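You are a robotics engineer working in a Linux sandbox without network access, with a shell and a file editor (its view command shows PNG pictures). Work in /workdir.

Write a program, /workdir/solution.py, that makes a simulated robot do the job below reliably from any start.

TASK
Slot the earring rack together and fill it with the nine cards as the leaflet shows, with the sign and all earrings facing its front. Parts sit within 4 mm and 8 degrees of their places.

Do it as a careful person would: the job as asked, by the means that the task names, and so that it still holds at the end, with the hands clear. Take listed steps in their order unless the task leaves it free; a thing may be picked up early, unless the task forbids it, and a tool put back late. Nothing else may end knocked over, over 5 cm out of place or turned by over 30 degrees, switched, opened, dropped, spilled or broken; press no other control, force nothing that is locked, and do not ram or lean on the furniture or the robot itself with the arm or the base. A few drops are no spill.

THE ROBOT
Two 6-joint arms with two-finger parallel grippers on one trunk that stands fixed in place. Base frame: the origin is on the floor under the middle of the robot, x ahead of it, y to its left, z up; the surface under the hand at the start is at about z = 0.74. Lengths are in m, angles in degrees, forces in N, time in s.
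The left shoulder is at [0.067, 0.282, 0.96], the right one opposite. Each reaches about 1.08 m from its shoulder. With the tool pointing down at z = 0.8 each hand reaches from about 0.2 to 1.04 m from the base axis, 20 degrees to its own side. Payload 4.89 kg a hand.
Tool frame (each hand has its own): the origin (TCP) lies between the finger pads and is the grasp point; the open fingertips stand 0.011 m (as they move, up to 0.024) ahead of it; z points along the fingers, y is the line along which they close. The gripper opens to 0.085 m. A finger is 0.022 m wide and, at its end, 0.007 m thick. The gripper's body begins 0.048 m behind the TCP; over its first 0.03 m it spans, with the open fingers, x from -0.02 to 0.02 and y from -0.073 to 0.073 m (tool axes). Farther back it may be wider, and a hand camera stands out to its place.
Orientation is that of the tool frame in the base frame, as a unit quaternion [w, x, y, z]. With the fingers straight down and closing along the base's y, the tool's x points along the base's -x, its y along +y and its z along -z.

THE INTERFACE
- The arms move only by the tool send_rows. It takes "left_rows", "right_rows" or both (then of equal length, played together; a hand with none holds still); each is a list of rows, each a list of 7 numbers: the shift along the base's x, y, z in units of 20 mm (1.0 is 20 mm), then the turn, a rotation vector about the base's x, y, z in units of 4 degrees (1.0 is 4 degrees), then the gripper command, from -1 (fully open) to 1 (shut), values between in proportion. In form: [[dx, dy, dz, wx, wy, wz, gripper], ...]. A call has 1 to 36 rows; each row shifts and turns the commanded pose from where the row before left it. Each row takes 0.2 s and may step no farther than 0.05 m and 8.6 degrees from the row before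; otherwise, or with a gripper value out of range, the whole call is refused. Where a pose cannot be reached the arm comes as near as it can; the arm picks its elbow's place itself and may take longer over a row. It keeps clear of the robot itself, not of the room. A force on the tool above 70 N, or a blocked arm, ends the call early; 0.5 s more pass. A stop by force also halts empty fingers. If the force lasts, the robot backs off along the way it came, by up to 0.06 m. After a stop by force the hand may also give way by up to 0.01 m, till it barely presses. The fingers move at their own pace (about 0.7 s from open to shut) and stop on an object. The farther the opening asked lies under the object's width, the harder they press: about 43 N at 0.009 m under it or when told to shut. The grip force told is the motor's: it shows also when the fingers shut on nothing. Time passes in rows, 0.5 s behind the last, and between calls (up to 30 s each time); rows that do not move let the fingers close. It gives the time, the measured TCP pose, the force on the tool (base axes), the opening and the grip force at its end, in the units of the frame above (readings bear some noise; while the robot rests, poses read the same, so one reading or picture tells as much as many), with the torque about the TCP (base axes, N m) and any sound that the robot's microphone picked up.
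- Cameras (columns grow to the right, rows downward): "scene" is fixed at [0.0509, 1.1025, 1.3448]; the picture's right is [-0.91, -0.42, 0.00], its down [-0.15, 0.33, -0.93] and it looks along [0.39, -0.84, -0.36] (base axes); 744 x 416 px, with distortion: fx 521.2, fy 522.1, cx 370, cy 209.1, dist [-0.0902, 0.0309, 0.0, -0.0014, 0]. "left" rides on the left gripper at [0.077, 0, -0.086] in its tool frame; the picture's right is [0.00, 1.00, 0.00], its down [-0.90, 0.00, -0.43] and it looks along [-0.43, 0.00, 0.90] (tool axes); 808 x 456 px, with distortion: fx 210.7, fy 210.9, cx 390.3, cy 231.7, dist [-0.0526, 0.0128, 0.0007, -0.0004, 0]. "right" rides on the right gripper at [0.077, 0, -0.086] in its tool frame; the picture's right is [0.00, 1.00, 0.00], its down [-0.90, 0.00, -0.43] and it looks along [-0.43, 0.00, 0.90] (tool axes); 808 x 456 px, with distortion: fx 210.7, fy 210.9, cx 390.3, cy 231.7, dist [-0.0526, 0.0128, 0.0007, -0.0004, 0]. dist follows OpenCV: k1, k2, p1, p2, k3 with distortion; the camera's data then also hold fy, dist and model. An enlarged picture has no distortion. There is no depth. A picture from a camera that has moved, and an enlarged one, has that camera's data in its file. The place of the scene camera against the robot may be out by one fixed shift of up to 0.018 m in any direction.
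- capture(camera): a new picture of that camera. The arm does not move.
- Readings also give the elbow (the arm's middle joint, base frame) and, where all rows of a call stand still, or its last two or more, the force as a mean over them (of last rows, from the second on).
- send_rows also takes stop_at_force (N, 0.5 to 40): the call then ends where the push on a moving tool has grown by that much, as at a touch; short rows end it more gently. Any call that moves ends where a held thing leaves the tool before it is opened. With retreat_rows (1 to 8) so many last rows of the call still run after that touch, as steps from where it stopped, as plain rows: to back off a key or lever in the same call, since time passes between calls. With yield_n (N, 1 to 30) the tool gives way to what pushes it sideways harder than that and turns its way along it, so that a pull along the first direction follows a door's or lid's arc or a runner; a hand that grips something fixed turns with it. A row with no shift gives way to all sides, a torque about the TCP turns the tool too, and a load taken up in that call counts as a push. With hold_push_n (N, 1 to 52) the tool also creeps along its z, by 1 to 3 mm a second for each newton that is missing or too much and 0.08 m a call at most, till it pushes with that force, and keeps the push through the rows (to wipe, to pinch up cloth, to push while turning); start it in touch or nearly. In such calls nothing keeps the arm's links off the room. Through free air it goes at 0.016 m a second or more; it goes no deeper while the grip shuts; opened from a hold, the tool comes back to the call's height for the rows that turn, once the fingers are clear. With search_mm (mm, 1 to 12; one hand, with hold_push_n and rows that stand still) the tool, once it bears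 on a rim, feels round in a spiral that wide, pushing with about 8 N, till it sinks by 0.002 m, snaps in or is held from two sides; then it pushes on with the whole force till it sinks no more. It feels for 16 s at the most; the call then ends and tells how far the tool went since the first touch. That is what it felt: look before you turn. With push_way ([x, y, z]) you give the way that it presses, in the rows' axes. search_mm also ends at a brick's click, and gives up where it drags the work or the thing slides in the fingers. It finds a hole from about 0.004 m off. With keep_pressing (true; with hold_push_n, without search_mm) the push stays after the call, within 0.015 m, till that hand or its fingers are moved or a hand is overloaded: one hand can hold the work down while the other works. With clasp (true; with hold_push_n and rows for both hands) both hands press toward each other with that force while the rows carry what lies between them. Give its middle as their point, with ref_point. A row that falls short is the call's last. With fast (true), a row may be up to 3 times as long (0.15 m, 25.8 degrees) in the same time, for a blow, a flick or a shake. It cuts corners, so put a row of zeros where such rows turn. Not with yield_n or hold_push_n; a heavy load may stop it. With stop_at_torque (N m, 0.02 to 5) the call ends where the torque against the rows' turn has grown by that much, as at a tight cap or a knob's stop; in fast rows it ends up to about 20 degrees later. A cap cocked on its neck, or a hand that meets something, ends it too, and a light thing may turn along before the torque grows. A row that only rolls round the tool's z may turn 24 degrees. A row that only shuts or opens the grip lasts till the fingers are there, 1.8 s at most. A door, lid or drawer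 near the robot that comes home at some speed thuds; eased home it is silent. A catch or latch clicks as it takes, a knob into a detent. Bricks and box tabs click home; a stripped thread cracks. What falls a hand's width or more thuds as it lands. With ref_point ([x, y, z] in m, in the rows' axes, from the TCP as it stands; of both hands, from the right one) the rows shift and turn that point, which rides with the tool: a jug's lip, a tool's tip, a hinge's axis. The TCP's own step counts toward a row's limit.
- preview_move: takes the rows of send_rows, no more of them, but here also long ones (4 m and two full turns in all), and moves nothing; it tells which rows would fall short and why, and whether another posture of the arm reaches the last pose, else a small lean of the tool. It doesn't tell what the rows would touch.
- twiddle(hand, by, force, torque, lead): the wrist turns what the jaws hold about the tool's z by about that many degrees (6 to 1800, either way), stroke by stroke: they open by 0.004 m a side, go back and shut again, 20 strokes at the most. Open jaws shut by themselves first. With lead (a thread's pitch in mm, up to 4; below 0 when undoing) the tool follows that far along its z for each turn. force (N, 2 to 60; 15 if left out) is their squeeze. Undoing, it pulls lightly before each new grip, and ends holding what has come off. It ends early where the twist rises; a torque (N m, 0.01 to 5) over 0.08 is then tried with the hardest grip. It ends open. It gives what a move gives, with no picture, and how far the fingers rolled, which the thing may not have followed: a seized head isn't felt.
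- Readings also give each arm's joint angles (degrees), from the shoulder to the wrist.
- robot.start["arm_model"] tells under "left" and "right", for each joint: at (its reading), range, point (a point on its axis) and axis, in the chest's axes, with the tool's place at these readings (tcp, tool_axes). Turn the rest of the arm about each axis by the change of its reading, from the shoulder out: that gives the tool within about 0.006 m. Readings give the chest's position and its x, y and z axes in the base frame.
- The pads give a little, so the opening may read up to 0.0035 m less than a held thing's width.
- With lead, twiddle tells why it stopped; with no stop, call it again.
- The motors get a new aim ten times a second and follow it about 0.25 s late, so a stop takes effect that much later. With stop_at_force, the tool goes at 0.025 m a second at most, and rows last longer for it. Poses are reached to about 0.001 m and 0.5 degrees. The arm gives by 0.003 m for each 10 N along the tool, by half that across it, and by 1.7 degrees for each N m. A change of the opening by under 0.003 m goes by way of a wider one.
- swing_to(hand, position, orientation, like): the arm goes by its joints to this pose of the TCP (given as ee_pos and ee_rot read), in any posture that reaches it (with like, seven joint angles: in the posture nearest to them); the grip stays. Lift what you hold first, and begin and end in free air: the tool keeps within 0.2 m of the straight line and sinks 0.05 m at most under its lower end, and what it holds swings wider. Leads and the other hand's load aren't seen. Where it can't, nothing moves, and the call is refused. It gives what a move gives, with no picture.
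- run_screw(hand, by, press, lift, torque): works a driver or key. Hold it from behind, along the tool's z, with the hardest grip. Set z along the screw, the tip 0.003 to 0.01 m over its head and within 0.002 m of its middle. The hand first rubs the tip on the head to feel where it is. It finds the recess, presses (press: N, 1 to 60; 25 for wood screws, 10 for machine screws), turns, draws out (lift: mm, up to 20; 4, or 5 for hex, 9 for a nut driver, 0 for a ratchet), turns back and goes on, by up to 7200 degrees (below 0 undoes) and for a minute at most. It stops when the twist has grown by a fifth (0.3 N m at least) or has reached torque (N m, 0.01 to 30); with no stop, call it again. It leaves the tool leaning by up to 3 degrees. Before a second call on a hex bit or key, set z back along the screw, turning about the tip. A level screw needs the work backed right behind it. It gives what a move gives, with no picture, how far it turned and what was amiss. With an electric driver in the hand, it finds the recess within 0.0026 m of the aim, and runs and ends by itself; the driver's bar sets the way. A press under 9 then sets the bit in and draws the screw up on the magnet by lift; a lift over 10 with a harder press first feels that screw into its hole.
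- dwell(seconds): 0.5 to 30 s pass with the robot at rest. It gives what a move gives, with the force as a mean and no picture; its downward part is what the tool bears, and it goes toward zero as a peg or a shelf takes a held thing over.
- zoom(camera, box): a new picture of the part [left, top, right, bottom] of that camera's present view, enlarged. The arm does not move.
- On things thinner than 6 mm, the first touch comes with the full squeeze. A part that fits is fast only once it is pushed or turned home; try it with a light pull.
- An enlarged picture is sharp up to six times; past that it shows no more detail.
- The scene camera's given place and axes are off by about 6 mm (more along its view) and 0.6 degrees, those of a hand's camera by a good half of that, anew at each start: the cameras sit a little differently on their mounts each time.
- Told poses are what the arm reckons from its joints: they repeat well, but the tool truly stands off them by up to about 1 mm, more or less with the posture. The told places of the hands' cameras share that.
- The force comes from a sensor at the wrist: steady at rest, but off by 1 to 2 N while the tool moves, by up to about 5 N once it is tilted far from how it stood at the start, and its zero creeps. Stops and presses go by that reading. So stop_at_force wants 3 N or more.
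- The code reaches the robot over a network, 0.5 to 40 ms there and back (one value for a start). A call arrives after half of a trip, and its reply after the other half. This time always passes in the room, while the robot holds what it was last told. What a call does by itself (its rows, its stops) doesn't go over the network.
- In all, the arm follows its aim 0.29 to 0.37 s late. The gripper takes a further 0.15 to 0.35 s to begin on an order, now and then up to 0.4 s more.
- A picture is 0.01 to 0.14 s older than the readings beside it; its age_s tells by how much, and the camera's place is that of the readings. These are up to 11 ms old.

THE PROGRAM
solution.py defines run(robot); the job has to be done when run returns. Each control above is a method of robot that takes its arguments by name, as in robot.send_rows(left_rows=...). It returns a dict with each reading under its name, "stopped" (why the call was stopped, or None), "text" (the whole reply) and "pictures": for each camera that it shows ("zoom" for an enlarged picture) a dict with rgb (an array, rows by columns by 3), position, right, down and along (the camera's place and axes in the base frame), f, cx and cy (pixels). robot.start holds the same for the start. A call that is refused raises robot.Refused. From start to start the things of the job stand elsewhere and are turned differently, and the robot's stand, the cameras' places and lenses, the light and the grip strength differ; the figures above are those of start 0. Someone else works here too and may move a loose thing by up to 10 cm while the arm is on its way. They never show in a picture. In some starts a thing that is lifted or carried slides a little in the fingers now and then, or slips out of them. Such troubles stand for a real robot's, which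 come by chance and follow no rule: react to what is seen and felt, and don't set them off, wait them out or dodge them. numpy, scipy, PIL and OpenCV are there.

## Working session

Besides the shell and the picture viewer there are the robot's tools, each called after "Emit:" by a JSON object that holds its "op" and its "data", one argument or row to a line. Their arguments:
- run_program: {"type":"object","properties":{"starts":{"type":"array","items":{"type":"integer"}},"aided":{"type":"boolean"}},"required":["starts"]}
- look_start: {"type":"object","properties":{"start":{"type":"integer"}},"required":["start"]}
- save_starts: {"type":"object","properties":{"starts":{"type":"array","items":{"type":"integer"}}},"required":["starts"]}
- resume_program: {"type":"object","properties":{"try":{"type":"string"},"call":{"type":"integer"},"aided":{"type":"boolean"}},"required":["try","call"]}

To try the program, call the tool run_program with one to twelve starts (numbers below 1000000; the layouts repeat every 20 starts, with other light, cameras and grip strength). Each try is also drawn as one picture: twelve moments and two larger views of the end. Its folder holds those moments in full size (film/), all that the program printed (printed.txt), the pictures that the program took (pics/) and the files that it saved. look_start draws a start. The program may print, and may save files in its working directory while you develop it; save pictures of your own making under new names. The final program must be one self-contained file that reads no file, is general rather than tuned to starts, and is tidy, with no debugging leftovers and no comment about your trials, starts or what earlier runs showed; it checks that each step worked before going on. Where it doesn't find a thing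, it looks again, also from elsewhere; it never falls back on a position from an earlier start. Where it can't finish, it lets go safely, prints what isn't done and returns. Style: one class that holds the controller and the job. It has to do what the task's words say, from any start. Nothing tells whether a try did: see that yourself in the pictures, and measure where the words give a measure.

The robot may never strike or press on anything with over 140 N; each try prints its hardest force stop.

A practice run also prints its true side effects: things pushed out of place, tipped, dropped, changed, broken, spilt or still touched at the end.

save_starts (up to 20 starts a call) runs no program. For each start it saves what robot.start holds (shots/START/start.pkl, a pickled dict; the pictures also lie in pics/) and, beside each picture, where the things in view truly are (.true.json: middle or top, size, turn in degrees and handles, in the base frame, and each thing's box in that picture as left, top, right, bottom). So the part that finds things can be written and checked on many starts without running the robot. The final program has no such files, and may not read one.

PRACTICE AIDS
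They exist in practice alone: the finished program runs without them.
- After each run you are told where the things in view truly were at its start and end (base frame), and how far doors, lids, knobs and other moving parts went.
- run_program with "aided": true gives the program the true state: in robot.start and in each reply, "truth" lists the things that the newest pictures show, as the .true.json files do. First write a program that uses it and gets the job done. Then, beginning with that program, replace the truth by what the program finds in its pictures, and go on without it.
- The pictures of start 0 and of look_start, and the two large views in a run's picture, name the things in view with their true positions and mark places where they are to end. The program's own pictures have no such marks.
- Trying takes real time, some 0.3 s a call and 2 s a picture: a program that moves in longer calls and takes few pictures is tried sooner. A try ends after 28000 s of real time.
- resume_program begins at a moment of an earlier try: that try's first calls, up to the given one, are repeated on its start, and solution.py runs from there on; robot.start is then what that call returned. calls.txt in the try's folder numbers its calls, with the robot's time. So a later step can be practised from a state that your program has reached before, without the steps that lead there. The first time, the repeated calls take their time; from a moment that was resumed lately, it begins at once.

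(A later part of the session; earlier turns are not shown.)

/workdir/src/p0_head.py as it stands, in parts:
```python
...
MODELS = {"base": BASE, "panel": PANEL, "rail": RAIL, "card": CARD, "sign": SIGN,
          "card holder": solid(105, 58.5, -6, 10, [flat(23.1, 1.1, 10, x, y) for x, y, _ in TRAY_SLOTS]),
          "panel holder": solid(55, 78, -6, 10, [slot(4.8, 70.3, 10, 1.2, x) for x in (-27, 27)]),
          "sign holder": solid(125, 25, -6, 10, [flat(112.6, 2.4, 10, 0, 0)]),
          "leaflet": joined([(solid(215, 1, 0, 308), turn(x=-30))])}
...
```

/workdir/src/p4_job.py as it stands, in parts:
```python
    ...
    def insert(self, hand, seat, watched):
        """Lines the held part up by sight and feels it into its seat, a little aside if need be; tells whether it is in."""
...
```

View /workdir/view/a.jpg

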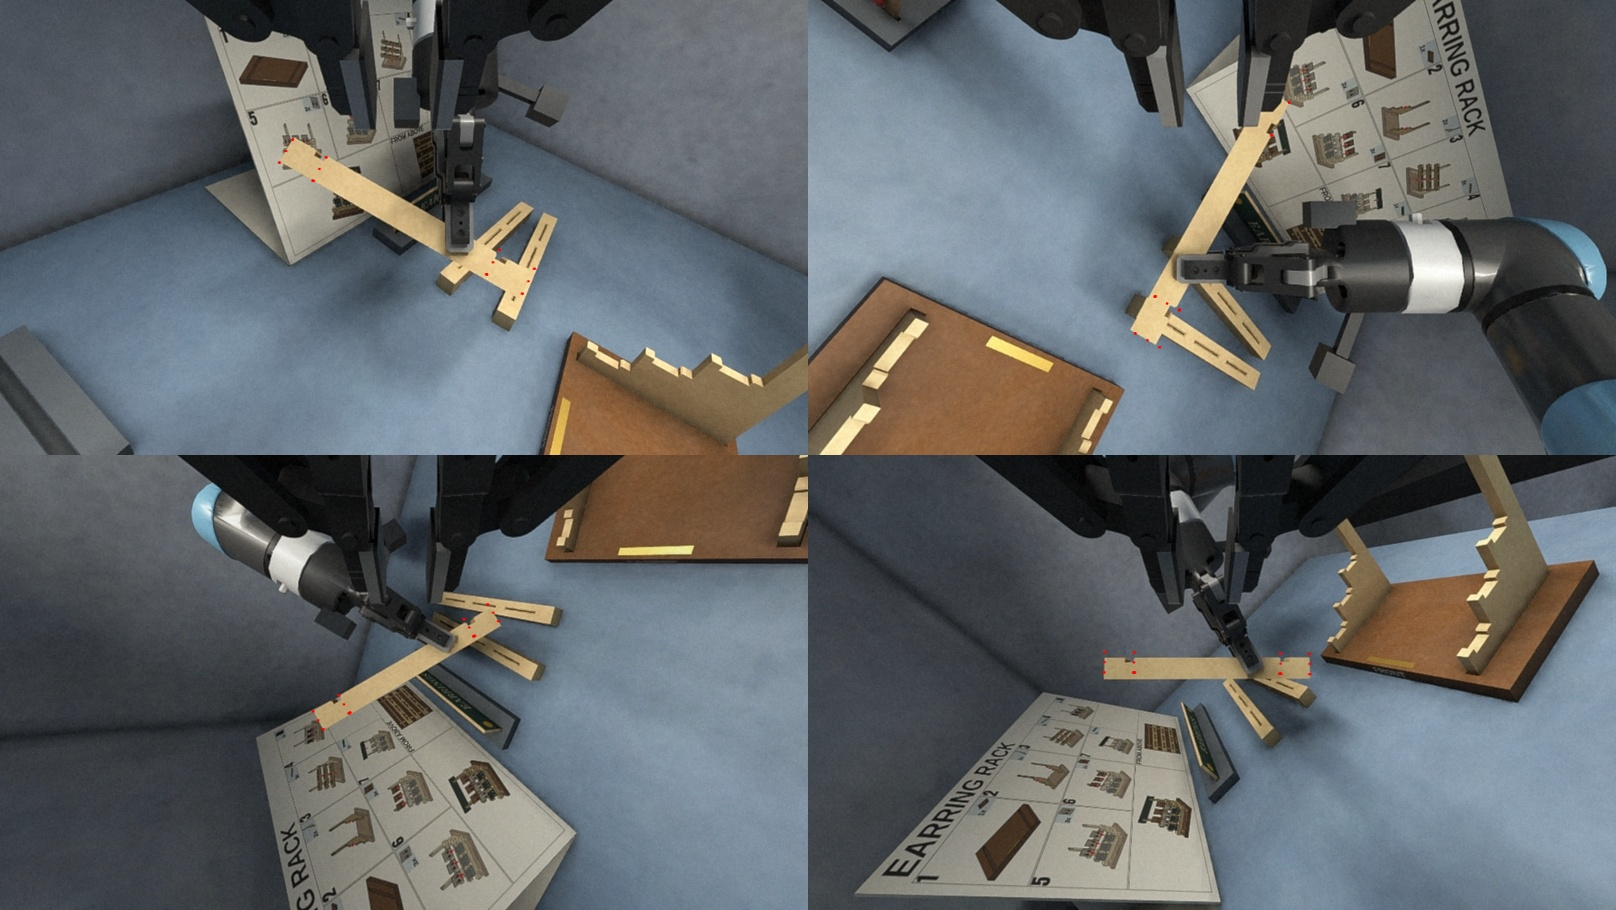

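```bash
cd /workdir && cat > /tmp/o.py <<'P'
import sys; sys.path.insert(0,'/workdir/tools')
from off import *
def inside(m,P): return (np.abs(np.einsum("jkl,ijl->ijk",m.axes,P[:,None]-m.centres))<m.halves).all(axis=2).any(axis=1)
for k,m in MODELS.items():
    mid=m.edges[:,:2].mean(axis=1); n=m.edges[:,2]; o=m.edges[:,3]
    print(k,len(mid),'first normal outward',(~inside(m,mid+0.6*n-0.6*o)).mean().round(2),'second',(~inside(m,mid+0.6*o-0.6*n)).mean().round(2))
P
python3 /tmp/o.py; cat tools/t_find.py | head -40; cat tools/t_sup2.py | head -40
```

```text
base 32 first normal outward 1.0 second 0.75
panel 102 first normal outward 0.89 second 0.89
rail 60 first normal outward 0.57 second 0.73
card 12 first normal outward 1.0 second 1.0
sign 36 first normal outward 0.22 second 0.89
card holder 48 first normal outward 1.0 second 1.0
panel holder 28 first normal outward 0.43 second 0.71
sign holder 16 first normal outward 1.0 second 1.0
leaflet 12 first normal outward 1.0 second 1.0
from off import *
def tr(st,k):
    if k=='base': return truth(st,'base')
    if k=='rail': return truth(st,'rail')
    if k=='sign': return truth(st,'sign')
    if k=='leaflet': return [np.eye(4)]
    P=truth(st,'panel' if k=='panels' else 'card'); C=P[0].copy(); C[:3,3]=np.mean([p[:3,3] for p in P],0); return [C]
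for st in (0,7,18):
    b=builder(st); run=f'006_start{st}'
    n=len(glob.glob(f'/workdir/runs/{run}/v*.pkl'))
    V=[load(b,run,i) for i in range(1,n+1)]
    S=[]
    for h in SIDE:
        W=[v for v in V if v.hand==h][:3]; b.note_table(W); S+=W
    for k,look in LOOKS.items():
        t=time.time(); C=b.search(S,look,(700,-30),500,4 if k=='rail' else 2); s=f'{st} {k} {time.time()-t:.1f}s'
        for f in C:
            p=f.pose; sc=f.match
            T=min(tr(st,k),key=lambda q:np.linalg.norm(q[:2,3]-p[:2,3])); d=np.linalg.norm(T[:2,3]-p[:2,3])
            s+=f' | {sc:.2f} d{d:.0f} a{(heading(p)-heading(T)+90)%180-90:.0f}' if k!='leaflet' else f' | {sc:.2f} {p[:2,3]} {heading(p):.0f}'
        print(s)
from off import *
for r in sorted(glob.glob('/workdir/runs/0[12]*_start*')):
    run=r.split('/')[-1]
    try: F=fits(run)
    except Exception as e: continue
    F=[f for f in F if f.who=='search' and f.ids[0]>6]
    if not F: continue
    st=int(run.split('start')[1]); b=builder(st); out=[]
    for f in F[:8]:
        try: V=[load(b,run,i,True) for i in f.ids]
        except Exception as e: break
        singles=[b.fit([v],f.model,f.after,(6,6,6,0.05,0.05,1),(11,11,10,0,0,0),frame=upright(f.after)) for v in V]
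        j=b.fit(V,f.model,f.after,(6,6,0.3,0.05,0.05,3),None,frame=upright(f.after))
        s=sum(x.match*x.samples for x in singles)/max(sum(x.samples for x in singles),1)
        out.append(f'v{f.ids[0]}x{len(f.ids)} {len(f.model.edges)}:{j.match:.2f}>{s:.2f}')
    print(run,' | '.join(out).replace('0.','.'),flush=True)
```

```bash
cd /workdir && wc -l src/*.py && cat src/p0_head.py
```

```text
   120 src/dbg.py
   391 src/p0_head.py
   422 src/p1_motion.py
   190 src/p2_find.py
   262 src/p3_stock.py
   568 src/p4_job.py
  1953 total
"""Slots the earring rack together and fills it with the nine cards, as its leaflet shows.

Lengths are in millimetres and angles in degrees; a pose is a 4 x 4 matrix in the robot's base frame.
Every part has its own frame: x along the rack's width, y towards its back, z up.
"""
import itertools
from types import SimpleNamespace

import cv2
import numpy as np
from scipy.optimize import least_squares
from scipy.spatial.transform import Rotation


def shift(x=0.0, y=0.0, z=0.0):
    pose = np.eye(4)
    pose[:3, 3] = x, y, z
    return pose


def turn(x=0.0, y=0.0, z=0.0):
    """The pose that turns by this rotation vector."""
    pose = np.eye(4)
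    pose[:3, :3] = Rotation.from_rotvec([x, y, z], degrees=True).as_matrix()
    return pose


def to_pose(six):
    """The pose for a shift followed by a rotation vector."""
    return shift(*six[:3]) @ turn(*six[3:])


def to_six(pose):
    return np.r_[pose[:3, 3], Rotation.from_matrix(pose[:3, :3]).as_rotvec(degrees=True)]


def inv(pose):
    return np.linalg.inv(pose)


def carry(pose, points):
    """Points of a pose's own frame, in the frame that the pose is given in."""
    return np.asarray(points, float) @ pose[:3, :3].T + pose[:3, 3]


def unit(vector):
    return vector / np.maximum(np.linalg.norm(vector, axis=-1, keepdims=True), 1e-9)


def heading(pose):
    return np.degrees(np.arctan2(pose[1, 0], pose[0, 0]))


def upright(pose):
    """A pose with nothing left of its turn but its heading."""
    return shift(*pose[:3, 3]) @ turn(z=heading(pose))


def stance(pose):
    """A pose without the slight lean that a part has in its slot."""
    return upright(pose) if pose[2, 2] > np.cos(np.radians(3.5)) else pose


def grid(xs, ys, zs):
    return np.array(list(itertools.product(xs, ys, zs)), float).reshape(-1, 3)


def rectangle(half_x, half_y, z, x=0.0, y=0.0):
    return np.array([[x + i * half_x, y + j * half_y, z] for i, j in ((-1, -1), (1, -1), (1, 1), (-1, 1))])


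def rim(half_x, half_y, z):
    """Points some 20 mm apart round a rectangle."""
    xs, ys = (np.linspace(-half, half, int(half / 10) + 2) for half in (half_x, half_y))
    return np.r_[grid(xs, (-half_y, half_y), [z]), grid((-half_x, half_x), ys[1:-1], [z])]


def loft(first, second, first_cap, second_cap):
    """Edges (both ends and the normals of both faces) of the walls between two polygons."""
    ahead = np.roll(first, -1, axis=0)
    walls = unit(np.cross(ahead - first, second - first))
    edges = []
    for k, wall in enumerate(walls):
        edges.append([first[k], ahead[k], wall, first_cap])
        edges.append([second[k], second[(k + 1) % len(walls)], wall, second_cap])
        edges.append([first[k], second[k], wall, walls[k - 1]])
    return np.array(edges, float)


def block(half_x, half_y, low, high):
    """Edges of an upright box."""
    return loft(rectangle(half_x, half_y, low), rectangle(half_x, half_y, high), (0, 0, -1), (0, 0, 1))


def flat(half_x, half_y, z, x, y):
    """Edges of a rectangle on a face that looks up."""
    ends = rectangle(half_x, half_y, z, x, y)
    return np.array([[a, b, (0, 0, 1), (0, 0, 1)] for a, b in zip(ends, np.roll(ends, -1, axis=0))], float)


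def slot(half_x, half_y, top, chamfer, x=0.0, y=0.0):
    """Edges of the chamfered mouth of a slot."""
    mouth = rectangle(half_x + chamfer, half_y + chamfer, top, x, y)
    throat = rectangle(half_x, half_y, top - chamfer, x, y)
    edges = loft(mouth, throat, (0, 0, 1), (0, 0, 0))
    return edges[np.arange(len(edges)) % 3 != 2]


def shape(edges, boxes):
    """A model: the edges that a picture may show, and boxes (low and high corner) that fill it."""
    low, high = np.array(boxes, float).reshape(-1, 2, 3).transpose(1, 0, 2)
    return SimpleNamespace(edges=np.concatenate([np.zeros((0, 4, 3)), *edges]), centres=(low + high) / 2,
                           halves=np.abs(high - low) / 2, axes=np.tile(np.eye(3), (len(low), 1, 1)))


def solid(half_x, half_y, low, high, slots=()):
    return shape([block(half_x, half_y, low, high), *slots], [(-half_x, -half_y, low, half_x, half_y, high)])


def joined(members):
    """One model from pairs of a model and its pose."""
    columns = [(np.concatenate([carry(pose, model.edges[:, :2]), model.edges[:, 2:] @ pose[:3, :3].T], axis=1),
                carry(pose, model.centres), model.halves, model.axes @ pose[:3, :3].T)
               for model, pose in [(shape([], []), shift()), *members]]
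    edges, centres, halves, axes = (np.concatenate(column) for column in zip(*columns))
    return SimpleNamespace(edges=edges, centres=centres, halves=halves, axes=axes)


def gap(first, second):
    """A lower bound, up to 30 mm, of the distance between two models."""
    offsets = first.centres[:, None] - second.centres
    outside = np.abs(np.einsum("jkl,ijl->ijk", second.axes, offsets)) - second.halves
    i, j = np.nonzero(outside.max(axis=2) - np.linalg.norm(first.halves, axis=1)[:, None] < 30)
    a, b = first.axes[i], second.axes[j]
    ways = unit(np.concatenate([a, b, np.cross(a[:, :, None], b[:, None]).reshape(-1, 9, 3)], axis=1))
    extents = sum(np.einsum("pwk,pk->pw", np.abs(ways @ axes.transpose(0, 2, 1)), halves)
                  for axes, halves in ((a, first.halves[i]), (b, second.halves[j])))
    return (np.abs(np.einsum("pwk,pk->pw", ways, offsets[i, j])) - extents).max(axis=1).min(initial=30)


def corners(model):
    signs = grid((-1, 1), (-1, 1), (-1, 1))
    return (model.centres[:, None] + (signs * model.halves[:, None]) @ model.axes).reshape(-1, 3)


def middle(model):
    """The middle of the box round a model's edges."""
    ends = model.edges[:, :2].reshape(-1, 3)
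    return (ends.min(axis=0) + ends.max(axis=0)) / 2


def extent(model):
    """Half the size of the box round a model's edges."""
    return model.edges[:, :2].reshape(-1, 3).max(axis=0) - middle(model)


def along_edges(model, count):
    """Points spread evenly over a model's edges, and the edges' directions there."""
    ways = model.edges[:, 1] - model.edges[:, 0]
    lengths = np.r_[0, np.cumsum(np.linalg.norm(ways, axis=1))]
    edge, shares = np.divmod(np.interp((np.arange(count) + 0.3) * lengths[-1] / count, lengths, np.arange(len(lengths))), 1)
    return model.edges[edge.astype(int), 0] + shares[:, None] * ways[edge.astype(int)], unit(ways[edge.astype(int)])


def within_boxes(model, count):
    """Points spread over a model's inside."""
    points = (corners(model).reshape(-1, 8, 3) + model.centres[:, None]).reshape(-1, 3) / 2
    areas = np.cumsum(np.repeat(model.halves.prod(axis=1) / model.halves.min(axis=1), 8))
    return points[np.searchsorted(areas, (np.arange(count) + 0.5) * areas[-1] / count)]


def vivid(colours):
    """Whether these colours stand out from all greys, woods and browns."""
    return np.abs(colours[..., 1] - colours[..., 0] / 7) > 0.13


def painted(colours):
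    """Whether these colours are too cool or too dark for bare wood."""
    return colours[..., 0] + colours[..., 2] / 4 < 0.24


def fingertip(opening):
    """How far the fingertips stand ahead of the tool's origin."""
    return 11 + 13 * np.sqrt(max(1 - (opening / OPEN) ** 2, 0))


def hand_shape(opening, with_camera=True):
    """Boxes round a gripper, in its tool frame."""
    half, tip = opening / 2, fingertip(opening)
    boxes = [(-21, -45, -95, 21, 45, -46), (-31, -45, -95, 31, 45, -78), (-55, -17, -185, -29, 17, -79),
             (-43, -50, -190, 43, 50, -86), (-58, -58, -300, 58, 58, -190)]
    boxes += [(30, -20, -139, 104, 20, -80)] * with_camera
    for side in (-1, 1):
        for x, inner, outer, back, front in (
                (11.5, -0.3, half + 9, tip - 15, tip), (12, -0.3, half + 13, tip - 42, tip - 15),
                (20, -3, half + 33, -48, tip - 37), (20, -12, 0.7 * half + 48, -95, tip - 57),
                (20, -12, 0.3 * half + 64, -95, tip - 70)):
            boxes.append((-x, side * max(half + inner, min(half - 0.3, 6)), back, x, side * outer, front))
    return shape([], boxes)


def corner_shape(ahead, right):
    """The table and the two walls behind it."""
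    return shape([], [(200, -900, TABLE - 40, 1400, 900, TABLE), (ahead, -900, 0, 1400, 900, 2000),
                      (-900, -1400, 0, 1400, right, 2000)])


def pointing(x, y, z, yaw=0.0, tilt=0.0):
    """A tool that points down, its camera on the side of -x; tilted away from that side, then turned about z."""
    return shift(x, y, z) @ turn(z=yaw) @ turn(y=180 - tilt)


def on_tiptoe(tool):
    """A tool's pose, shifted so that the lowest part of its shut fingertips lies at the origin."""
    tips = carry(tool, FINGERTIPS)
    return shift(*-tips[tips[:, 2] < tips[:, 2].min() + 0.1].mean(axis=0)) @ tool


def grasps(width, opening, spots, yaws, tilts):
    """Ways to hold an upright part from above: at spots (cost, and where the fingertips go), with tilts (cost, angle)."""
    return [SimpleNamespace(cost=cost + more, pose=pointing(*spot, yaw, tilt) @ shift(z=-24),
                            width=width, opening=opening, shut=0)
            for cost, *spot in spots for yaw in yaws for more, tilt in tilts]


def pinches(model, axis, width, opening, spots, depth, cost=0, shut=0):
    """Ways to hold a part from any side: the fingers close along one of its axes, their tips this deep past a spot."""
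    frame = {"x": turn(z=90), "y": shift(), "z": turn(x=90)}[axis]
    poses = [shift(*spot) @ frame @ turn(y=angle) @ turn(z=flip) @ shift(z=depth - fingertip(width))
             for spot in spots for angle in range(0, 360, 15) for flip in (0, 180)]
    return [SimpleNamespace(cost=cost, pose=pose, width=width, opening=opening, shut=shut)
            for pose in poses if gap(joined([(hand_shape(width + 1), pose)]), model) > 0]


def earring_pinches():
    """Ways to hold a card by both its earrings, with the fingertips, or their corners, just clear of its face."""
    poses = [(lean, shift(0, -0.9, 26) @ turn(x=lean - 90) @ turn(z=flip) @ shift(-11 * np.sign(lean * flip), 0, -fingertip(32)))
             for lean in (0, 32, -32, 45, -45) for flip in (90, -90)]
    return [SimpleNamespace(cost=4 + abs(lean) / 3, pose=pose, width=32, opening=39, shut=26) for lean, pose in poses]


def panel_shape():
    """A stepped side panel, with three notches for the rails and one for the sign."""
    outline, boxes, front = [(-70, 0)], [], -70
    for y, floor in STEPS:
        back = min(y + 20, 50)
        outline += [(front, floor + 6), (y - 12.5, floor + 6), (y - 11.3, floor + 4.8), (y - 11.3, floor),
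                    (y + 11.3, floor), (y + 11.3, floor + 4.8), (y + 12.5, floor + 6), (back, floor + 6)]
        boxes += [(front, 0, 70, floor), (front, 0, y - 11.6, floor + 5.6), (y + 11.6, 0, 70, floor + 5.6)]
        front = back
    outline += [(50, 200), (56.5, 200), (57.7, 198.8), (57.7, 178), (62.3, 178), (62.3, 198.8), (63.5, 200),
                (70, 200), (70, 0)]
    boxes += [(50, 0, 70, 178), (50, 0, 57.4, 199.6), (62.6, 0, 70, 199.6)]
    right, left = (np.array([(x, y, z) for y, z in outline]) for x in (4.5, -4.5))
    return shape([loft(right, left, (1, 0, 0), (-1, 0, 0))], [(-4.5, a, b, 4.5, c, d) for a, b, c, d in boxes])


def notched(half_y, height, depth, slots=()):
    """A bar as wide as the rack, with a notch in its underside for each panel."""
    outline = [(-112, 0)]
    for x in PANEL_XS:
        outline += [(x - 4.8, 0), (x - 4.8, depth), (x + 4.8, depth), (x + 4.8, 0)]
    outline += [(112, 0), (112, height), (-112, height)]
    front, back = (np.array([(x, y, z) for x, z in outline], float) for y in (-half_y, half_y))
    spans = ((-112, -89.8), (-80.2, 80.2), (89.8, 112))
    boxes = [(-112, -half_y, depth, 112, half_y, height - 1.7 * bool(slots))]
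    return shape([loft(front, back, (0, -1, 0), (0, 1, 0)), *slots],
                 boxes + [(a, -half_y, 0, b, half_y, depth) for a, b in spans])


TABLE = 740.0
OPEN = 85.3
PANEL_XS = (-85.0, 85.0)
STEPS = ((-48.0, 30.0), (-8.0, 60.0), (32.0, 90.0))    # middle and floor of a panel's notches
SLOT_XS = (-64.0, 0.0, 64.0)
TRAY_SLOTS = grid((-72, 0, 72), (-40, 0, 40), [0])

# The origin is the middle of the underside; the base's lies on the level of its slots' floors.
BASE = shape([block(115, 80, -6, 12), flat(30, 4, 12.3, 0, -72)] + [slot(4.8, 70.3, 12, 1.2, x) for x in PANEL_XS],
             [(-115, -80, -6, 115, 80, 10.6)])
PANEL = panel_shape()
RAIL = notched(11, 23, 5, [slot(23.05, 0.9, 23, 1.5, x) for x in SLOT_XS])
CARD = shape([block(22.5, 0.7, 0, 64)], [(-22.5, -0.7, 0, 22.5, 0.7, 64)]
             + [(x - 5, -5.1, 16, x + 5, -0.7, 38) for x in (-11, 11)])
SIGN = notched(2, 46, 6)
MODELS = {"base": BASE, "panel": PANEL, "rail": RAIL, "card": CARD, "sign": SIGN,
          "card holder": solid(105, 58.5, -6, 10, [flat(23.1, 1.1, 10, x, y) for x, y, _ in TRAY_SLOTS]),
          "panel holder": solid(55, 78, -6, 10, [slot(4.8, 70.3, 10, 1.2, x) for x in (-27, 27)]),
          "sign holder": solid(125, 25, -6, 10, [flat(112.6, 2.4, 10, 0, 0)]),
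          "leaflet": joined([(solid(215, 1, 0, 308), turn(x=-30))])}
SAG = turn(x=2)    # a card leans forward in its slot under its earrings' weight
CARD_DEPTH = 11.0
HOVER = 32.0    # height over its seat's mouth to which a part is carried

RELEASE = 10.0    # by how much the fingers open to let a part go
STAND_OFF = 120.0    # how far a hand stays back while the other one travels
SEESAW = 34.0    # the angle at which a face-down card rests on one earring and one edge
RAISED = 40.0    # the angle to which it is then lifted by its other edge
TOLERANCE = (3, 3, 4, 5, 4, 4)    # how far a part may be seen to stand off its seat
SKIMS = (1.8, 19.3)    # heights at which fingertips pass just over the table, and over the base and the holders

# How shut fingers may stand to press an edge at +x down (leaning away from the card), and to push towards +x (with a cost).
FINGERTIPS = grid((-11, 11), (-7, 7), [24])    # the corners of the shut fingers' ends
PRESSERS = [turn(z=swing) @ turn(y=42) @ pointing(0, 0, 0, yaw) for swing in range(-90, 91, 30) for yaw in (0, 90, 180, 270)]
PRESSERS += [turn(y=3) @ pointing(0, 0, 0, yaw) for yaw in (0, 180)]
PUSHERS = [(abs(aside) + abs(back) / 2 + {0: 10, 90: 0}.get(yaw % 180, 30),
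            on_tiptoe(turn(x=aside) @ turn(y=back) @ pointing(0, 0, 0, yaw)))
           for yaw in range(0, 360, 45) for aside in (0, 15, -15, 30, -30) for back in (0, 18, 36, -18)
           if yaw % 90 == 0 or not aside + back]

# For each kind of part: how far it is lifted out, how deep it goes in, the points and the test by which colour tells
# its front, the ways to hold it for putting it in, and further ways to take it up when it has fallen.
SLIGHT_TILTS = [(abs(tilt) / 5, tilt) for tilt in (0, 10, -10, 20, -20)]
KINDS = {
    "panel": SimpleNamespace(
        lift=45, depth=12, marks=None,
        grasps=grasps(9, 30, [(0, 0, -6, 33), (3, 0, 34, 63), (4, 0, -46, 18)], [90],
                      [(abs(tilt - 15) / 8, tilt) for tilt in range(5, 60, 10)])
        + grasps(9, 30, [(8, 0, 60, 166)], (90, -90), [(abs(tilt) / 8, tilt) for tilt in range(-30, 31, 15)]),
        pinches=pinches(PANEL, "x", 9, 26, [(0, -52, 16), (0, 0, 16), (0, 52, 16), (0, 55, 75), (0, 60, 120), (0, 60, 170)], 5)
        + pinches(PANEL, "y", 20, 36, [(0, 60, 116), (0, 60, 150)], 3.3)),
    "rail": SimpleNamespace(
        lift=45, depth=6, marks=None,
        grasps=grasps(22, 42, [(0, 0, 0, 7), (3, 25, 0, 7), (3, -25, 0, 7)], (0, 180), SLIGHT_TILTS),
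        pinches=[grasp for cost, xs in ((0, (-50, 50)), (4, (-95, 0, 95))) for axis, width in (("y", 22), ("z", 23))
                 for grasp in pinches(RAIL, axis, width, 38, grid(xs, [0], [11.5]), 3, cost)]),
    "card": SimpleNamespace(
        lift=38, depth=CARD_DEPTH, marks=grid((-12, -10, 10, 12), [-5.3], (22, 25, 28)), test=vivid,
        grasps=grasps(1.4, 17, [(0, 0, 0, 50), (1, 8, 0, 50), (1, -8, 0, 50)], (0, 180), SLIGHT_TILTS),
        pinches=pinches(CARD, "y", 1.4, 13, grid((-14, 0, 14), [0], (7, 57)), 3)
        + earring_pinches(),
        edge_pinches=[grasp for grasp in pinches(CARD, "y", 1.4, 20, grid((-13, 13), [0], (4, 60)), 3)
                      if grasp.pose[0, 2] * grasp.pose[0, 3] < -33.5]),
    "sign": SimpleNamespace(
        lift=48, depth=22, marks=grid(range(-72, 73, 12), [-2.2], (13, 37)), test=painted,
        grasps=grasps(4, 24, [(0, -10, 0, 23)], [0], SLIGHT_TILTS) + grasps(4, 24, [(0, 10, 0, 23)], [180], SLIGHT_TILTS),
        pinches=pinches(SIGN, "y", 4, 20, grid((-95, -50, 50, 95), [0], [23]), -5)
        + pinches(SIGN, "z", 46, 58, grid((-45, 45), [0], [23]), 1.7, 2)),
}

# The leaflet's steps: the parts and their places in the base's frame.
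LEAFLET_STEPS = [
    ("panel", [shift(x) for x in PANEL_XS]),
    *(("rail", [shift(0, y, floor - 5), shift(0, y, floor - 5) @ turn(z=180)]) for y, floor in STEPS),
    *((colour + " card", [shift(x, y, floor + 18 - CARD_DEPTH) for x in SLOT_XS])
      for colour, (y, floor) in zip(("black", "white", "brown"), STEPS)),
    ("sign", [shift(0, 60, 172)]),
]

# Colours as ranges of warmth, greenness and brightness (logarithms, against the table's).
TINTS = {"table": ((-0.3, 0.08), (-0.06, 0.06), (-9, 9)), "grey": ((0.08, 0.33), (-0.08, 0.05), (-0.9, 9)),
         "paper": ((0.15, 0.6), (-0.04, 0.15), (-0.6, 9)), "wood": ((0.38, 0.82), (0.03, 0.2), (-1.2, 9)),
         "brown": ((0.82, 1.4), (-0.1, 0.1), (-9, 9)), "green": ((-0.3, 0.5), (0.1, 0.6), (-9, -0.4)),
         "black card": ((0.06, 0.5), (-0.06, 0.15), (-9, -0.15)), "white card": ((0.14, 0.55), (-0.05, 0.055), (-1.3, 9)),
         "brown card": ((0.5, 1.15), (0.01, 0.18), (-1.3, 9)), "any wood": ((0.15, 1.0), (0, 0.25), (-9, 9))}

# Points of each kind of thing that show a colour (weight above 0), or do not.
PROBES = {
    "base": [("brown", 1, rim(106, 71, 12)), ("brown", -1, rim(124, 89, 12))],
    "rail": [("wood", 1, rim(106, 6, 23)), ("wood", -1, rim(122, 22, 23))],
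    "panel": [("wood", 0.6, grid([0], range(-60, 61, 20), [25])), ("wood", 0.6, grid([0], [60], (90, 140, 185)))],
    "panel holder": [("wood", -1, rim(55, 88, 25)), ("grey", 0.4, rim(45, 76, 10))],
    "sign": [("green", 0.7, grid(range(-90, 91, 15), [0], [28])), ("wood", 0.5, grid(range(-105, 106, 15), [0], [46]))],
    "sign holder": [("grey", 0.5, rim(119, 19, 10)), ("table", -0.3, rim(119, 19, 10)),
                    ("table", 0.3, rim(134, 34, 10)), ("grey", -0.5, rim(134, 34, 10))],
    "card": [],
    "card holder": [("grey", 0.7, np.r_[rim(100, 52, 10), grid((-36, 36), range(-40, 41, 20), [10])]),
                    ("table", -0.5, rim(100, 52, 10)), ("table", 0.5, rim(115, 67, 10)), ("grey", -0.5, rim(115, 67, 10))],
    "leaflet": [(tint, weight, carry(turn(x=-30), points)) for tint, weight, points in (
        ("paper", 1, grid(range(-208, 209, 26), [0], (6, 100))), ("paper", 0.3, grid((-208, 208), [0], (200, 300))),
        ("paper", -1, np.r_[grid(range(-200, 201, 40), [0], [-10]), grid((-225, 225), [0], (6, 100, 200))]))],
}

# What there is to find: how many, the height of its origin over the table, and what stands in it.
STOCK = {"base": (1, 6, None, ()), "rail": (3, 0, None, ()), "leaflet": (1, 1, None, ()),
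         "panel holder": (1, 6, "panel", ((-27, 0, 0), (27, 0, 0))), "sign holder": (1, 6, "sign", ((0, 0, 0),)),
         "card holder": (1, 6, "card", TRAY_SLOTS)}

CUBE_TURNS = np.array([turn(*vector) for vector in Rotation.create_group("O").as_rotvec(degrees=True)])
DIRECTIONS = 12    # into how many classes the directions of edges are sorted
CAMERA = shift(77, 0, -86.2) @ turn(y=-25.5) @ turn(z=90)    # a hand's camera in its tool frame
SIDE = {"left": 1, "right": -1}
OTHER = {"left": "right", "right": "left"}
SHOULDER = {hand: np.array([60, 420 * side, 960]) for hand, side in SIDE.items()}
UPPER_ARM, FOREARM = 425.0, 392.0


class Setback(Exception):
    """A step did not work out."""
```

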